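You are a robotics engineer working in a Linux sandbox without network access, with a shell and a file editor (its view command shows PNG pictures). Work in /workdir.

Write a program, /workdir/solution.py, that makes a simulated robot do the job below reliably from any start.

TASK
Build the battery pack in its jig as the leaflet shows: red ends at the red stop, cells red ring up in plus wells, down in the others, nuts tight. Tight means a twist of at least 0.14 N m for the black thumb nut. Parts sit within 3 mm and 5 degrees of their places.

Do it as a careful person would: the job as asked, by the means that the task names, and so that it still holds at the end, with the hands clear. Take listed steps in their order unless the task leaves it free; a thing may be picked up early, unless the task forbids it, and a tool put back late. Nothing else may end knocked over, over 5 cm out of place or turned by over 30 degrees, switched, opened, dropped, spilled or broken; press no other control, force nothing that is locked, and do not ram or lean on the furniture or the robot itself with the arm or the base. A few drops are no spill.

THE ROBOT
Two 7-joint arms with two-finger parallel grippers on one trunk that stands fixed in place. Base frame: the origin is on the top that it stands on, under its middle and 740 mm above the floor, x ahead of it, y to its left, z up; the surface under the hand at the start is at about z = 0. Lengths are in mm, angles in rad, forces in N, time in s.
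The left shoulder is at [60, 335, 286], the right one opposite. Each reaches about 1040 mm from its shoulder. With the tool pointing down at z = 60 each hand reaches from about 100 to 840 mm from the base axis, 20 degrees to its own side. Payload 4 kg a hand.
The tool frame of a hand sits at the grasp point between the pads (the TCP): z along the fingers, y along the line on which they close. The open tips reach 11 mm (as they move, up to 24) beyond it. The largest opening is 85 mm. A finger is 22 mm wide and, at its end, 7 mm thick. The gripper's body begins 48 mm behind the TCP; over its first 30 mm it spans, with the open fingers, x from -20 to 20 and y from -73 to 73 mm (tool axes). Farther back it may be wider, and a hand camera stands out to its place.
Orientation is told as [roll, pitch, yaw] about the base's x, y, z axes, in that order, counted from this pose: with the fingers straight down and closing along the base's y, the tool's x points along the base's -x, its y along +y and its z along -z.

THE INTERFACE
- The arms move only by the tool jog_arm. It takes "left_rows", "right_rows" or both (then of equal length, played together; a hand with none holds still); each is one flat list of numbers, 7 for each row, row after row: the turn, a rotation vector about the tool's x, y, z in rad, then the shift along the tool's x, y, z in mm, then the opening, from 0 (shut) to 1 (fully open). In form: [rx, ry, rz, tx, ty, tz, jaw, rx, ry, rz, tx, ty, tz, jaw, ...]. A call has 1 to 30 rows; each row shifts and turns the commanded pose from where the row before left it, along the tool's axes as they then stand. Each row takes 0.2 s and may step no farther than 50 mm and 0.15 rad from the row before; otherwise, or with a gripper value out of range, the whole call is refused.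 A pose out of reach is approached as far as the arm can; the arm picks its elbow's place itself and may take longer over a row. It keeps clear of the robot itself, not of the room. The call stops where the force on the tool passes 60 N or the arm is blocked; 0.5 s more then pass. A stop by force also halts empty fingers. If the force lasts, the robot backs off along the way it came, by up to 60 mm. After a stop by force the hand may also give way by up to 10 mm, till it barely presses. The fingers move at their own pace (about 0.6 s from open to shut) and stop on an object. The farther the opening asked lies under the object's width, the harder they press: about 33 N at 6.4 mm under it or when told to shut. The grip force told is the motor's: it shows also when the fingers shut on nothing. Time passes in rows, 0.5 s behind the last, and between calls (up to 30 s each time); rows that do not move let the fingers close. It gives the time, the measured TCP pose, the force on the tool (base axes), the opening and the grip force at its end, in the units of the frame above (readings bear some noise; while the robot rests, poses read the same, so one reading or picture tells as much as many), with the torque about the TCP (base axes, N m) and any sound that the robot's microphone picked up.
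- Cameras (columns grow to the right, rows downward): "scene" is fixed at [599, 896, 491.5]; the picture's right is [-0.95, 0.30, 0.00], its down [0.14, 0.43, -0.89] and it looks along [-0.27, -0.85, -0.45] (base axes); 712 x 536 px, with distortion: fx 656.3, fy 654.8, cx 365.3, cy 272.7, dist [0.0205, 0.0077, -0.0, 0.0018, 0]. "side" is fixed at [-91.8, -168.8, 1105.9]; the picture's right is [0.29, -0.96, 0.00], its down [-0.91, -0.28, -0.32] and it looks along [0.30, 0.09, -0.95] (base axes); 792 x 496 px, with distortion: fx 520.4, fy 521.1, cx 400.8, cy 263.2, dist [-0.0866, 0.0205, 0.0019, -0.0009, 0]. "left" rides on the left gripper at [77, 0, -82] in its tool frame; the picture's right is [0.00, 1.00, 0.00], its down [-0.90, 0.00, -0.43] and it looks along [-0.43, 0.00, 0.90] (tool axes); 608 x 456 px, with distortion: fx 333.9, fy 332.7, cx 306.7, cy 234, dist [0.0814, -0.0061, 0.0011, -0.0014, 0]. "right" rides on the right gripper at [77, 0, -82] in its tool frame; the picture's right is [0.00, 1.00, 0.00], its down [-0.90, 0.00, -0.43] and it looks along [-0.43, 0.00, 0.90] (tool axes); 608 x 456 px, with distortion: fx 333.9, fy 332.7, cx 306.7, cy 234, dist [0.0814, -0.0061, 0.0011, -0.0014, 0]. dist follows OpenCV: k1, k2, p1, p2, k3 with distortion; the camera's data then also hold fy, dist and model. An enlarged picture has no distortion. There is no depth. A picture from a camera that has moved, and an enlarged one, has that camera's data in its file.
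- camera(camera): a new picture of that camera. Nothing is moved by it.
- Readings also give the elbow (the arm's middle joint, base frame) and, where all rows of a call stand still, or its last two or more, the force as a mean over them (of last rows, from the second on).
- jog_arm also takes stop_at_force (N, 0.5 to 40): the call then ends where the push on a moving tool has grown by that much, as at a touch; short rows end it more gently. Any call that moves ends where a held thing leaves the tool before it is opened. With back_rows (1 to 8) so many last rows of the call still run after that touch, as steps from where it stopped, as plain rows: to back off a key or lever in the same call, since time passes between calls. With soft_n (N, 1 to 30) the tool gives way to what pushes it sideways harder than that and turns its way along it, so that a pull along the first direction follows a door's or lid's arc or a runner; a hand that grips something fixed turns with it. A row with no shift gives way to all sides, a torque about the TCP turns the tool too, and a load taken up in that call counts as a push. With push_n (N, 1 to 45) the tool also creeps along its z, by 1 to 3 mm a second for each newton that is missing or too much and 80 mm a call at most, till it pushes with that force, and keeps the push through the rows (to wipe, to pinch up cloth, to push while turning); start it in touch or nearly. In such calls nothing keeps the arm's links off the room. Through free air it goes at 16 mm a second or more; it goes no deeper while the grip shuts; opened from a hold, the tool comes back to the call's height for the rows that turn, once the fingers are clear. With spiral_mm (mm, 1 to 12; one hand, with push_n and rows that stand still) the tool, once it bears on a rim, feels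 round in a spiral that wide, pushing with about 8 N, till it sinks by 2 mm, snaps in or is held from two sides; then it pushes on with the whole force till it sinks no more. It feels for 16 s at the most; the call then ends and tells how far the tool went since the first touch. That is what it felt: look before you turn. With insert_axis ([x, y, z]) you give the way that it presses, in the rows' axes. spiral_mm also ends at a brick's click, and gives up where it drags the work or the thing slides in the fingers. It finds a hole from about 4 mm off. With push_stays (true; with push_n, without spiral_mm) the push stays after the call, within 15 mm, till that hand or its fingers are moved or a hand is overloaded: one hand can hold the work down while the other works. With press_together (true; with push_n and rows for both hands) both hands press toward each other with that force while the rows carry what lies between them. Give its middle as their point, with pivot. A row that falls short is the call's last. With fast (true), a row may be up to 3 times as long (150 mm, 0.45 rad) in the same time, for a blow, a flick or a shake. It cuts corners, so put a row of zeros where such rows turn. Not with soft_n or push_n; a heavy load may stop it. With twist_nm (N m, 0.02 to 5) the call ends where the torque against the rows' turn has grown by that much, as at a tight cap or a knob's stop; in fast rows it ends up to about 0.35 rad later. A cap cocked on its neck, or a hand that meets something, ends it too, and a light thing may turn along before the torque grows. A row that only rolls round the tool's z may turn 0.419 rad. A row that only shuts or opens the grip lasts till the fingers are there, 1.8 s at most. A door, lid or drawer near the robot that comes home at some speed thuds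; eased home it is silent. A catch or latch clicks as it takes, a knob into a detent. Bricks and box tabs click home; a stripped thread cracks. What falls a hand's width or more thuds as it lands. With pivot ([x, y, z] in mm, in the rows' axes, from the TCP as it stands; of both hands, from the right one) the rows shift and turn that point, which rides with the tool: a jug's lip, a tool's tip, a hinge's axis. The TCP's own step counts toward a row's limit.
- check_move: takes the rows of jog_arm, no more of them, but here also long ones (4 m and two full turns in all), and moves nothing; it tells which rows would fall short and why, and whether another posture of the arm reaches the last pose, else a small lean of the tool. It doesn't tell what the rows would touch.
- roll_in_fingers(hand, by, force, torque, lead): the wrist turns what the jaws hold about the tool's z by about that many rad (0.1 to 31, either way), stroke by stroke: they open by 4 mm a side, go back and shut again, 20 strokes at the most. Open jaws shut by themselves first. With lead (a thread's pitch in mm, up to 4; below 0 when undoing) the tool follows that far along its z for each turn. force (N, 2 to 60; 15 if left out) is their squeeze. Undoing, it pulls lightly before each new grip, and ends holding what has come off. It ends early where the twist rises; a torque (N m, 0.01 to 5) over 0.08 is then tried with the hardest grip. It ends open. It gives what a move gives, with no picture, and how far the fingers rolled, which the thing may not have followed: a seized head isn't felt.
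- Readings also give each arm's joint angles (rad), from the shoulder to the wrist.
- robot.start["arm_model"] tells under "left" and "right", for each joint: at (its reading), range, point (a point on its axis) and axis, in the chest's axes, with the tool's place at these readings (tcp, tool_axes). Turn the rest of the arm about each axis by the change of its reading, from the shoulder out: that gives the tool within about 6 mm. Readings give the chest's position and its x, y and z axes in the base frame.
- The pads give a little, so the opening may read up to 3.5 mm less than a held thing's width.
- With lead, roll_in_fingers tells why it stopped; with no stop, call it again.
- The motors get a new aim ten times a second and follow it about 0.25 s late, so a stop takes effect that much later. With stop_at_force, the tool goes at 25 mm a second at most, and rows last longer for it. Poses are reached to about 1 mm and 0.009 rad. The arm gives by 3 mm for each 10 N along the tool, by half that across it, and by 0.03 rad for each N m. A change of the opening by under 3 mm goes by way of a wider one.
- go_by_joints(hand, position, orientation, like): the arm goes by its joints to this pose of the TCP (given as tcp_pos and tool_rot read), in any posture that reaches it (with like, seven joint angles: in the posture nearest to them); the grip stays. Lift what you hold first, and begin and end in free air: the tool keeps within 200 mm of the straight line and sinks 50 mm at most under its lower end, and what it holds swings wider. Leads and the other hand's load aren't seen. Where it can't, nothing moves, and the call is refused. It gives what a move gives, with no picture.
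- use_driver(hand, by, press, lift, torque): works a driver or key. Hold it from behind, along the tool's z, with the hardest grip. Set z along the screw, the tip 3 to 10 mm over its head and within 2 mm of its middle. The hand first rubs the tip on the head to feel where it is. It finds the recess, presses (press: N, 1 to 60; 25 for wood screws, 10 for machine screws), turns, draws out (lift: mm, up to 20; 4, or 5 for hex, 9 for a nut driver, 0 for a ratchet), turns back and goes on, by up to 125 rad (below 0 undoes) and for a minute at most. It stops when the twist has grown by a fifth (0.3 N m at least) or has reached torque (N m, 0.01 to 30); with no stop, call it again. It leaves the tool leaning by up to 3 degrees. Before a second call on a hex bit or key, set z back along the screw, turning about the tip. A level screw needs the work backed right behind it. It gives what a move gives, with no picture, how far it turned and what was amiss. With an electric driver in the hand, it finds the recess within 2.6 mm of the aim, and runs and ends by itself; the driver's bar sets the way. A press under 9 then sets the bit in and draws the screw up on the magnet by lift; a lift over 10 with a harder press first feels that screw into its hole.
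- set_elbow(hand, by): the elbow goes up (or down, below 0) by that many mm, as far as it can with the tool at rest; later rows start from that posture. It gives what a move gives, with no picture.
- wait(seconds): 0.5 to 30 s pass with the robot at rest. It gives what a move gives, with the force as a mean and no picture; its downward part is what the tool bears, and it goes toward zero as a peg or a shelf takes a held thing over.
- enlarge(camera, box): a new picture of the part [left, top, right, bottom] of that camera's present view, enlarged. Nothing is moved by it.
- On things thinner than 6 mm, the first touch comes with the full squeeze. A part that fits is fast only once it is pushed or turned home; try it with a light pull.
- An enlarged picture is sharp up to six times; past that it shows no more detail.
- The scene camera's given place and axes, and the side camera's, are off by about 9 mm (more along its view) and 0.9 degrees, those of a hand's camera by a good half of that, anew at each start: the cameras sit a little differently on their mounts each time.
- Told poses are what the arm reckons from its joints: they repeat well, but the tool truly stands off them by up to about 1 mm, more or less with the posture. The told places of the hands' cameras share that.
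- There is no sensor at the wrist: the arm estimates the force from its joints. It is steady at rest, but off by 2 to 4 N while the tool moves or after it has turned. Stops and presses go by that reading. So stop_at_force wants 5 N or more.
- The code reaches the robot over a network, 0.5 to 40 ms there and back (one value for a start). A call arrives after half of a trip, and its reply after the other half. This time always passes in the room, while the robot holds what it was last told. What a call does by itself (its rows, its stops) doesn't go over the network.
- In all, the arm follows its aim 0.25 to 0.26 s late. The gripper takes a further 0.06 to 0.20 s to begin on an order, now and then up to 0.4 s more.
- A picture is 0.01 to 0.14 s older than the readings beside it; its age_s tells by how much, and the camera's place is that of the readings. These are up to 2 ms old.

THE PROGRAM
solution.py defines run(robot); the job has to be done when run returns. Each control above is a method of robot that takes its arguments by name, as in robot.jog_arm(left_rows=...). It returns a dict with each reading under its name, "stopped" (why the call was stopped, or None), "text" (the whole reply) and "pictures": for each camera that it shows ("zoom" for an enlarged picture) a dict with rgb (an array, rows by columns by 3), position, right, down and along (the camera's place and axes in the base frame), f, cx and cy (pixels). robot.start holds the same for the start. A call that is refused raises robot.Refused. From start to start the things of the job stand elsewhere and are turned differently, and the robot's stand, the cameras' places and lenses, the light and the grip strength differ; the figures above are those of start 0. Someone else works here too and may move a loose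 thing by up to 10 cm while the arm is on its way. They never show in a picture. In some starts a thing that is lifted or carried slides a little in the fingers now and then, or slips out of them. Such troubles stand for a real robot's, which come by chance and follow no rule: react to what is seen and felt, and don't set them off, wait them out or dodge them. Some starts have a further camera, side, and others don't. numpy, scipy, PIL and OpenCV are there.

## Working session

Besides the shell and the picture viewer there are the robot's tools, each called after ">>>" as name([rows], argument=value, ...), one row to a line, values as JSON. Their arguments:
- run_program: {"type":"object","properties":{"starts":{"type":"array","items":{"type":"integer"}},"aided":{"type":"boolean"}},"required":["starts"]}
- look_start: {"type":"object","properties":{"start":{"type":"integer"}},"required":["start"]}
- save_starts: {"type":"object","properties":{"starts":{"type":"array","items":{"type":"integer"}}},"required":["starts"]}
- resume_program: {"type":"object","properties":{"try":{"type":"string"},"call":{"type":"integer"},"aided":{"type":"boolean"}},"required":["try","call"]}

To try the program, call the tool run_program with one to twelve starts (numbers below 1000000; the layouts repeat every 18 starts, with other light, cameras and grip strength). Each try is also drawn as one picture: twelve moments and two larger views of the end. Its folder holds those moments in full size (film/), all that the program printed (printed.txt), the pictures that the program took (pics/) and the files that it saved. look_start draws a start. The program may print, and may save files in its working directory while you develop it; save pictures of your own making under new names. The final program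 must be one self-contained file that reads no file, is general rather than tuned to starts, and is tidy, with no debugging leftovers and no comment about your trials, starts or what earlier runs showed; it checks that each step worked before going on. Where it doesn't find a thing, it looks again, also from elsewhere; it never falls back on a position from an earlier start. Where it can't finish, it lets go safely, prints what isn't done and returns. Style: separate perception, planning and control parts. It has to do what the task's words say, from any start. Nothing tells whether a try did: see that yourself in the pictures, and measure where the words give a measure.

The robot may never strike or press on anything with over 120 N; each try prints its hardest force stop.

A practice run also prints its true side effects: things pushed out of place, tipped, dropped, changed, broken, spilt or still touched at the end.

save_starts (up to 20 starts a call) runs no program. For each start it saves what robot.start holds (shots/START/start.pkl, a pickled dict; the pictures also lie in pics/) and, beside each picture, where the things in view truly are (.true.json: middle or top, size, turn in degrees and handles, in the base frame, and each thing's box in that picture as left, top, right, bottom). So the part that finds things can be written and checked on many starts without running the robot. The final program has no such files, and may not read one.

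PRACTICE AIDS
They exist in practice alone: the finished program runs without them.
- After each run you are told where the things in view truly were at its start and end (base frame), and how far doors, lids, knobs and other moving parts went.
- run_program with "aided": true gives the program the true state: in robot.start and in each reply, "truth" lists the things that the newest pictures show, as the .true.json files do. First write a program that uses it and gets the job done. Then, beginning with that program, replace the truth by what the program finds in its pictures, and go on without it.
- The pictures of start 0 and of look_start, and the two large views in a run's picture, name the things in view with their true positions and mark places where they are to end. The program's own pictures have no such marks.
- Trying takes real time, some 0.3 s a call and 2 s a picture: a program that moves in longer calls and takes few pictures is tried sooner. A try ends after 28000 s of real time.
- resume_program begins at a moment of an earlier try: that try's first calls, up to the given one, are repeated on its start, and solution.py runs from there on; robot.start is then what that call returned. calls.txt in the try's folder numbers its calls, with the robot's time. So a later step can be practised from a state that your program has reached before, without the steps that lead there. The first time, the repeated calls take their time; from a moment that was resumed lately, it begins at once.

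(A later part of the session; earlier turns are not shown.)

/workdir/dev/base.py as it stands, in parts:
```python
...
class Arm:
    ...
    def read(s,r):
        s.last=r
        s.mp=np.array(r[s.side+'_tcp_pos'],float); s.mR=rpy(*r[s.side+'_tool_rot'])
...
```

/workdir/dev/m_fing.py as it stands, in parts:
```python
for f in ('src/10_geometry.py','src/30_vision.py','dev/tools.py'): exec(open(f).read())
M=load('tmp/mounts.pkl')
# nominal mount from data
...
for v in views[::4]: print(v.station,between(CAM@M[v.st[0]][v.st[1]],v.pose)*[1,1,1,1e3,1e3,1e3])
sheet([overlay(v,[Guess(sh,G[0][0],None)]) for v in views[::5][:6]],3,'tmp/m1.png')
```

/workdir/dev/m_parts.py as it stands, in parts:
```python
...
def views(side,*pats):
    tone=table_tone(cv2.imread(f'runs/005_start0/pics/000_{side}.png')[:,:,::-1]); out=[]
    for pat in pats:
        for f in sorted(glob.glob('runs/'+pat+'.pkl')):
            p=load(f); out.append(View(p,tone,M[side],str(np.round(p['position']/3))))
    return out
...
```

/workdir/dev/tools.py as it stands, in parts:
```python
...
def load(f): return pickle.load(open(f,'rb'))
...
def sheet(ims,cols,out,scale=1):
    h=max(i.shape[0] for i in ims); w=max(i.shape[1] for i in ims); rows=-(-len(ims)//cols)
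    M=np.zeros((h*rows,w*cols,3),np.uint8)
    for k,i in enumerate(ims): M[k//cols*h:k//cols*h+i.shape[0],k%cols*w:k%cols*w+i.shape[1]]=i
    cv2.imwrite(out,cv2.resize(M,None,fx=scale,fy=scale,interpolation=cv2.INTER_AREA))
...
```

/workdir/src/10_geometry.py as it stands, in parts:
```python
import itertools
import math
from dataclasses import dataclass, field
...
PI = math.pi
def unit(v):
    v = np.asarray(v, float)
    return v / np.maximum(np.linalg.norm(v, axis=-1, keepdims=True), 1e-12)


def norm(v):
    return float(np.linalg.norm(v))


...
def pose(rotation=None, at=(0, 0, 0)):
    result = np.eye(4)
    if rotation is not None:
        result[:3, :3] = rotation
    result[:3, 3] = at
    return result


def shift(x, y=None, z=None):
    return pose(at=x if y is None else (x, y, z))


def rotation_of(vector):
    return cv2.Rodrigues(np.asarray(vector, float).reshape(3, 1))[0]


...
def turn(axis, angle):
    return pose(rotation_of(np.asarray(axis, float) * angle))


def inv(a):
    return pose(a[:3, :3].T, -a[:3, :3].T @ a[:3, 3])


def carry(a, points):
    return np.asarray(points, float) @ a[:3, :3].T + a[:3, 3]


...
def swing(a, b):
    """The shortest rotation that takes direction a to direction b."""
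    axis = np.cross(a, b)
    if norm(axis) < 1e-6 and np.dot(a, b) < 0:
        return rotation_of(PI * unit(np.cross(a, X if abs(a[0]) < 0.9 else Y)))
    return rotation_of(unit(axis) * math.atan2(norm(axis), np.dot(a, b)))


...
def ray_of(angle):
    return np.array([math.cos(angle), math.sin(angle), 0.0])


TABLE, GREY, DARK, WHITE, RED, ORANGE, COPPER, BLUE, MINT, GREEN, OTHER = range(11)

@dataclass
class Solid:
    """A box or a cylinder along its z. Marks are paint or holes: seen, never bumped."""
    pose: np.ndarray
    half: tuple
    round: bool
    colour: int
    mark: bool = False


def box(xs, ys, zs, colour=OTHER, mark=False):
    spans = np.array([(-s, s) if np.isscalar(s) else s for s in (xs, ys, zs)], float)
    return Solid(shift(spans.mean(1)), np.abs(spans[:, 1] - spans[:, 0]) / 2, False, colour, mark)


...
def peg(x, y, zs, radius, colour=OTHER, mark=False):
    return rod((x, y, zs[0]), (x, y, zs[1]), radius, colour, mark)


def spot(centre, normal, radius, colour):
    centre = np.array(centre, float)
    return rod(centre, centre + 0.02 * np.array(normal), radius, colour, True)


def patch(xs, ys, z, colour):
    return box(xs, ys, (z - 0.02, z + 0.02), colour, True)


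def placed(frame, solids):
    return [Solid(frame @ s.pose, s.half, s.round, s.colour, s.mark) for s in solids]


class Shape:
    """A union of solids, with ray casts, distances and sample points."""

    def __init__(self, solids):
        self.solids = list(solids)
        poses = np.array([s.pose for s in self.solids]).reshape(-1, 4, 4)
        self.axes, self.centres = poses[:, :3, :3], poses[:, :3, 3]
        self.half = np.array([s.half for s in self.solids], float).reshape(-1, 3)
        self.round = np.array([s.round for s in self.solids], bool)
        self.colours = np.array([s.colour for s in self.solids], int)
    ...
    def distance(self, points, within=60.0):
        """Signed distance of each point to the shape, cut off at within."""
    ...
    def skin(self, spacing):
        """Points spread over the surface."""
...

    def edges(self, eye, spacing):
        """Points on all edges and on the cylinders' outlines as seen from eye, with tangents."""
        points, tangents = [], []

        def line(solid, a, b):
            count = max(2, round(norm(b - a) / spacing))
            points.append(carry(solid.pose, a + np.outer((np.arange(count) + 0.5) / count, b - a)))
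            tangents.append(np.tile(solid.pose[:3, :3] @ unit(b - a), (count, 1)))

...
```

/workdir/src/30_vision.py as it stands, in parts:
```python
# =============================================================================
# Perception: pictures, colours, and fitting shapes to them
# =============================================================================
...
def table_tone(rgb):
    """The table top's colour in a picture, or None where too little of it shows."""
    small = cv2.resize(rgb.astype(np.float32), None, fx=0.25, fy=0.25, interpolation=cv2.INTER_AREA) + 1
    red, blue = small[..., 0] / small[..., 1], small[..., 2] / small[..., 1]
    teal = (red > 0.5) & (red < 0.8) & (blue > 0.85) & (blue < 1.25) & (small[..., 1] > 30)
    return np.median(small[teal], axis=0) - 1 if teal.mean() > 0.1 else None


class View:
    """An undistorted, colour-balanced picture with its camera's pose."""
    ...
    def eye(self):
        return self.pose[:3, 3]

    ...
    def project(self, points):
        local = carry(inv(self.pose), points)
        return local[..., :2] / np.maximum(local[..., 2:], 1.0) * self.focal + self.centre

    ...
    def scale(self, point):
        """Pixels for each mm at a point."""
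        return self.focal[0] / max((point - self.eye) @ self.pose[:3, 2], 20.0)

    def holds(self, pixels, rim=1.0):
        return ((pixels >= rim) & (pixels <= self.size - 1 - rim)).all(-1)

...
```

```bash
cd /workdir; cat > src/20_shapes.py <<'E'
# =============================================================================
# What the robot and the things of the job look like
# =============================================================================

DOWN = np.diag([-1.0, 1.0, -1.0])                     # the tool's axes when it points down
CAMERA = shift(77, 0, -82) @ turn(Y, -0.4447) @ turn(Z, PI / 2)
CAMERA_FOCAL, CAMERA_SIZE = 334.0, np.array([608, 456])
FULL_OPENING = 85.2


def tip_reach(opening):
    """How far the finger tips stand beyond the TCP."""
    return math.sqrt(57.5 ** 2 - (opening / 2 - 5.7) ** 2) - 33.3


def finger_pad():
    """The visible end of a finger; its origin lies on the gripping face, at the tip."""
    return [box(11.19, (0, 1.43), (-37.8, -3.7), DARK), box(11.19, (1.43, 6.5), (-37.8, -3.7), GREY),
            box(8, (0, 1.43), (-3.7, 0), DARK), box(8, (1.43, 6.5), (-3.7, 0), GREY),
            box(7.16, (6.5, 13.5), (-37.8, -8), DARK), box(7.16, (1.4, 6.5), (-38.8, -37.8), DARK)]


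OPEN_FINGERS = Shape(solid for spin in (0, PI) for solid in
                     placed(turn(Z, spin) @ shift(0, 42.98, 10.74) @ turn(X, 0.0028), finger_pad()))


def hand_parts(opening):
    """The hand in the tool frame: groups of solids, each with the room that it wants around it."""
    def bar(a, b, half_width):
        a, b = np.r_[0, a], np.r_[0, b]
        along = unit(b - a)
        frame = pose(np.c_[X, np.cross(along, X), along], (a + b) / 2)
        return Solid(frame, (half_width, 6.3, norm(b - a) / 2 + 5), False, DARK)

    half, tip = opening / 2, tip_reach(opening)
    pivot = np.array([half + 7.5, tip - 44.5])
    knuckle = pivot + (18, -6.5)
    swung = 0.699 - math.atan2(pivot[0] - 13.2, pivot[1] + 77.8) - 0.119
    driver = np.array([30.6 + 31.7 * math.cos(swung), -83.8 + 31.7 * math.sin(swung)])
    pad = [box(11.2, (half, half + 6.6), (tip - 38, tip), DARK),
           box(7.2, (half + 6.6, half + 13.6), (tip - 38, tip - 6.5), DARK)]
    linkage = [bar(pivot, knuckle, 15), bar((13.2, -77.8), pivot, 18), bar(knuckle, driver, 14)]
    body = [box(15, 24, (-70, -48), DARK), box(16, 42, (-102, -68), DARK), peg(0, 0, (-200, -101), 38, DARK),
            box((66, 99), 14, (-116, -85), DARK), box((38, 70), 7, (-128, -106), DARK),
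            box((30, 80), 47, (-166, -142), WHITE), box((-55, -30), 15, (-120, -83), DARK)]
    return [(pad + placed(turn(Z, PI), pad), 0.0), (linkage + placed(turn(Z, PI), linkage), 2.5), (body, 7.0)]


def hand_solids(opening):
    return [solid for solids, _ in hand_parts(opening) for solid in solids]


@functools.lru_cache(maxsize=None)
def hand_probes(opening):
    """Points on the hand, each with the room that it wants around it."""
    groups = [(Shape(solids).skin(7.6 + 1.6 * room), room) for solids, room in hand_parts(opening)]
    return np.vstack([points for points, _ in groups]), np.concatenate([np.full(len(p), r) for p, r in groups])


CAMERA_MAST = [peg(0, 0, (0, 100), 48, GREY), box((-115, 78), 30, (88, 135), DARK), peg(0, 0, (100, 1100), 22, DARK)]


@dataclass(eq=False)
class Grip:
    """The tool's pose in a part's frame, and the part's width between the pads."""
    pose: np.ndarray
    width: float
    cost: float = 0.0


@dataclass(eq=False)
class Kind:
    """A sort of thing. It is spotted by its key colour, may rest with any of ups pointing up,
    and looks the same under each of twins. Its origin is the middle of its underside."""
    name: str
    solids: list
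    key: int
    count: int = 1
    ups: tuple = (Z,)
    twins: tuple = (np.eye(4),)
    round: bool = False
    grips: list = field(default_factory=list)

    def __post_init__(self):
        self.shape = Shape(self.solids)
        self.size = float(np.ptp(self.shape.skin(50), axis=0).max())
        self.skin = self.shape.skin(max(4.0, self.size / 18))
        self.surface = self.shape.surface(self.size / 22)
        self.middle = np.average(self.surface.points, axis=0, weights=self.surface.areas)

    def resting(self, up):
        """The pose in which it lies on z = 0 with that side up and its middle over the origin."""
        turned = pose(swing(up, Z)) @ shift(-self.middle)
        return shift(0, 0, -carry(turned, self.skin)[:, 2].min()) @ turned

    def pinched(self, up, closing, width, levels, offsets=(0,), cost=0.0):
        """Adds grips for when it rests with that side up: the tips end at levels over its
        underside, at offsets along it, with the tool upright or leaning."""
        foot = carry(inv(self.resting(up)), np.zeros(3))
        foot -= closing * ((foot - self.grip_middle(closing, width)) @ closing)
        for (rank, level), offset, lean, side in itertools.product(
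                enumerate(levels), offsets, np.radians(np.arange(-45, 46, 15)), (1, -1)):
            z = rotation_of(closing * lean) @ -up
            x = np.cross(side * closing, z)
            tip = foot + offset * np.cross(up, closing) + up * (level + 6 * abs(math.sin(lean)))
            tip += 5 * np.sign(round(x @ up, 3)) * x
            self.grips.append(Grip(pose(np.c_[x, side * closing, z], tip - z * tip_reach(width)), width,
                                   cost + 0.5 * rank + abs(offset) / 50 + 1.5 * abs(lean)))
        return self

    @staticmethod
    def grip_middle(closing, width):
        return Z * width / 2 if abs(closing[2]) > 0.5 else np.zeros(3)


POST_X, WELL_X, POCKET_X = 84.0, [62.5 - 25 * k for k in range(6)], [50.0, 0.0, -50.0]
HALF_TURN = (np.eye(4), turn(Z, PI))
ANY_TURN = tuple(turn(Z, k * PI / 6) for k in range(12))
ANY_SIDE = (Z, -Z, Y, -Y)
ALONG = (0, -24, 24, -50, 50)


def post_holes(z, radius):
    return [spot((side * POST_X, 0, z), Z, radius, OTHER) for side in (1, -1)]


def end_stop(colour):
    return [box((94, 107), 23.2, (8, 24), colour), box((76.5, 94), (17, 23.2), (8, 24), colour),
            box((76.5, 94), (-23.2, -17), (8, 24), colour)]


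def post(x):
    return [peg(x, 0, (36, 58), 3.8), peg(x, 0, (58, 92), 2.0), peg(x, 0, (92, 107), 2.1, WHITE)]


JIG = Kind("jig", [box(128, 42, (0, 8), GREY)] + end_stop(RED) + placed(turn(Z, PI), end_stop(WHITE)), RED)

CASE = Kind("cell case", [box((-93, 76), 16, (0, 36), DARK), box((76, 93), 16, (0, 4), DARK),
                          box((76, 93), 16, (4, 36), RED)] + post(POST_X) + post(-POST_X)
            + [spot((x, 16 * side, 23.5), side * Y, 8.1, WHITE if k % 2 else RED)
               for k, x in enumerate(WELL_X) for side in (1, -1)], RED, ups=(Z, Y, -Y))
CASE.pinched(Z, Y, 32, (17, 23), ALONG).pinched(Y, Z, 36, (12,), ALONG).pinched(-Y, Z, 36, (12,), ALONG)

CELL = Kind("cell", [peg(0, 0, (0, 56), 10.5, MINT), peg(0, 0, (56, 70), 10.5, RED),
                     peg(0, 0, (70, 70.5), 4, WHITE)], MINT, 6, (Z, X, -Z), ANY_TURN, True)
CELL.pinched(Z, Y, 21, (46, 53)).pinched(-Z, Y, 21, (46, 53)).pinched(X, Y, 21, (2.5, 6), (-19, 19, 0))

FRAME = Kind("cell frame", [box(93, 16, (0, 19.4), WHITE)] + post_holes(19.4, 2.45)
             + [patch((x - 20.5, x + 20.5), 7.5, 19.4, OTHER) for x in POCKET_X]
             + [spot((x, 0, 0), -Z, 10.8, OTHER) for x in WELL_X], WHITE, 1, (Z, -Z, Y), HALF_TURN)
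FRAME.pinched(Z, Y, 32, (4, 9), ALONG).pinched(-Z, Y, 32, (4,), ALONG).pinched(Y, Z, 19.4, (14,), ALONG)

LINK = Kind("cell link", [box(20, 7, (0, 1.8), COPPER), box(17, 6, (1.8, 13.8), ORANGE)],
            ORANGE, 3, (Z, Y, -Z), HALF_TURN)
LINK.pinched(Z, Y, 12, (5, 7.5)).pinched(Z, X, 34, (5, 7.5), cost=1.0)
LINK.pinched(Y, X, 40, (1.5, 4)).pinched(-Z, X, 40, (1.5, 4)).pinched(-Z, Y, 14, (3,), cost=1.0)

BOARD = Kind("balance board", [box(93, 16, (0, 1.8), GREEN), peg(POST_X, 0, (1.8, 9), 7.45, RED),
                               peg(-POST_X, 0, (1.8, 9), 7.45, DARK), patch((66, 76), 11.2, 1.8, RED),
                               box(11, (-14.4, -6), (1.8, 7.5), WHITE)] + post_holes(9, 2.35), GREEN, ups=(Z, -Z))
BOARD.pinched(Z, Y, 32, (-5, -2.5, 0.3), ALONG).pinched(-Z, Y, 32, (2,), ALONG)

COVER = Kind("pack cover", [box(93, 19.5, (17, 20), BLUE), box(93, (17, 19.5), (0, 17), BLUE),
                            box(93, (-19.5, -17), (0, 17), BLUE), patch(50, 13, 20, WHITE)] + post_holes(20, 2.5),
             BLUE, 1, (Z, -Z, Y), HALF_TURN)
COVER.pinched(Z, Y, 39, (6, 10), ALONG).pinched(-Z, Y, 39, (2,), ALONG).pinched(Y, Z, 20, (20,), ALONG)

NUT = Kind("thumb nut", [peg(0, 0, (0, 11), 9.9, DARK), spot((0, 0, 11), Z, 2.3, OTHER)], DARK, 2, (Z, X),
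           ANY_TURN, True)
NUT.pinched(Z, Y, 20, (2.5, 5)).pinched(X, Y, 20, (2.5, 5))

LEAFLET = Kind("leaflet", placed(shift(0, -96, 2) @ turn(X, 1.05), [box(210, (0, 303), (-3, 0), WHITE)])
               + [box(205, (-90, 96), (0, 3), WHITE)]
               + placed(shift(0, 90, 0) @ turn(X, 1.95), [box(130, (0, 200), 2, WHITE)]), WHITE)
CELL_HOLDER = Kind("cell holder", [box(140, 105, (0, 6), GREY)]
                   + [solid for x in (35, 105) for y in (-70, 0, 70)
                      for solid in (peg(x, y, (6, 22), 16, GREY), spot((x, y, 22), Z, 11.3, DARK))], GREY)
PARTS_HOLDER = Kind("parts holder", [box(145, 110, (0, 6), GREY)], GREY)
BIN = Kind("bin", [box(78, 56, (0, 80), ORANGE)], ORANGE)
SPOOL = Kind("wire spool", [peg(0, 0, (0, 4), 42, DARK), peg(0, 0, (4, 56), 34, BLUE),
                            peg(0, 0, (56, 60), 42, DARK)], BLUE, round=True)

PARTS = (CASE, COVER, FRAME, BOARD, CELL, LINK, NUT)
E
python3 - <<'E'
import re
p='/workdir/src/10_geometry.py'; s=open(p).read()
s=s.replace("import itertools\n","import functools\nimport itertools\n")
s=s.replace('''class Shape:
''','''@dataclass
class Surface:
    """Small patches that tile what shows of a shape."""
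    points: np.ndarray
    normals: np.ndarray
    areas: np.ndarray
    colours: np.ndarray


class Shape:
''')
s=s.replace('''    def edges(self, eye, spacing):''','''    def surface(self, spacing):
        def middles(half):
            count = math.ceil(2 * half / spacing)
            return (np.arange(count) * 2 + 1 - count) * half / count, 2 * half / count

        rows = []
        for s in self.solids:
            ticks, steps = zip(*(middles(h) for h in s.half))
            patches = []
            for axis, side in itertools.product((2,) if s.round else range(3), (1, -1)):
                face = [(side * s.half[i],) if i == axis else ticks[i] for i in range(3)]
                patches += [(point, side * np.eye(3)[axis], math.prod(steps) / steps[axis])
                            for point in itertools.product(*face) if not s.round or norm(point[:2]) < s.half[0]]
            if s.round:
                count = max(6, round(2 * PI * s.half[0] / spacing))
                for k, z in itertools.product(range(count), ticks[2]):
                    out = ray_of(2 * PI * k / count)
                    patches.append((out * s.half[0] + z * Z, out, 2 * PI * s.half[0] / count * steps[2]))
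            rows += [np.r_[carry(s.pose, point), s.pose[:3, :3] @ out, area, s.colour]
                     for point, out, area in patches if area > 0.3]
        rows = np.array(rows)
        rows = rows[self.distance(rows[:, :3] + 0.2 * rows[:, 3:6]) > 0.195]
        return Surface(rows[:, :3], rows[:, 3:6], rows[:, 6], rows[:, 7].astype(int))

    def edges(self, eye, spacing):''')
open(p,'w').write(s)
E
cat > tmp/t.py <<'E'
import time; t=time.time()
for f in ('src/10_geometry.py','src/20_shapes.py','src/30_vision.py','dev/tools.py'): exec(open(f).read())
print(time.time()-t)
for k in PARTS+(JIG,LEAFLET,CELL_HOLDER,PARTS_HOLDER,BIN,SPOOL): print(k.name,k.size,len(k.skin),len(k.surface.points),k.middle,len(k.grips))
print(CAMERA, len(hand_probes(40)[0]))
M=load('tmp/mounts.pkl')[0]
def V(n,side): return View(load(f'runs/005_start0/{n}.pkl'),table_tone(cv2.imread(f'runs/005_start0/pics/000_{side}.png')[:,:,::-1]),M[side])
def wire(v,sh,T,g=.55):
    im=(255*(v.rgb.clip(0,255)/255)**g).astype(np.uint8)[:,:,::-1].copy()
    for u in v.project(carry(T,sh.edges(carry(inv(T),v.eye),3/v.scale(T[:3,3]))[0])).round().astype(int):
        if v.holds(u): im[u[1],u[0]]=(0,255,255)
    return im
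ims=[wire(V(f'hand{k}','right'),Shape(hand_solids(w)),shift(380,250,200)@turn(Z,y)@pose(DOWN)) for k,w,y in ((0,85,1.57),(2,0,1.57),(3,0,3.14))]
ims.append(wire(V('misc2','right'),Shape(CAMERA_MAST),np.eye(4)))
L=shift(665,-18,0)@turn(Z,math.radians(-81))
ims.append(wire(V('miscl3','left'),LEAFLET.shape,L))
s=load('shots/0/start.pkl'); p=s['pictures']['scene']; ims.append(wire(View(p,table_tone(p['rgb'])),LEAFLET.shape,L)[:456,:608])
sheet(ims,3,'tmp/m1.png')
E
OMP_NUM_THREADS=1 python3 tmp/t.py
```

```text
0.8202872276306152
cell case 186.0 498 592 [ 0.   -0.   21.95] 280
pack cover 186.0 418 608 [ 0.   -0.   13.65] 280
cell frame 186.0 234 354 [-0.   -0.    9.53] 280
balance board 186.0 242 255 [ 0.45 -0.28  1.55] 280
cell 70.5 598 569 [ 0.   -0.   35.21] 140
cell link 40.0 238 765 [0.   0.   6.16] 126
thumb nut 14.00071426749364 112 3388 [-0.    0.    5.49] 56
jig 256.0 398 508 [0.   0.   5.77] 0
leaflet 420.0 1134 1614 [ 0.    1.27 86.24] 0
cell holder 280.0 834 940 [5.6  0.   4.51] 0
parts holder 290.0 570 826 [-0.  0.  3.] 0
bin 156.0 1090 1616 [ 0. -0. 40.] 0
wire spool 84.0 2616 2084 [-0. -0. 30.] 0
[[  0.    -0.9   -0.43  77.  ]
 [  1.     0.     0.     0.  ]
 [  0.    -0.43   0.9  -82.  ]
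 [  0.     0.     0.     1.  ]] 954
```

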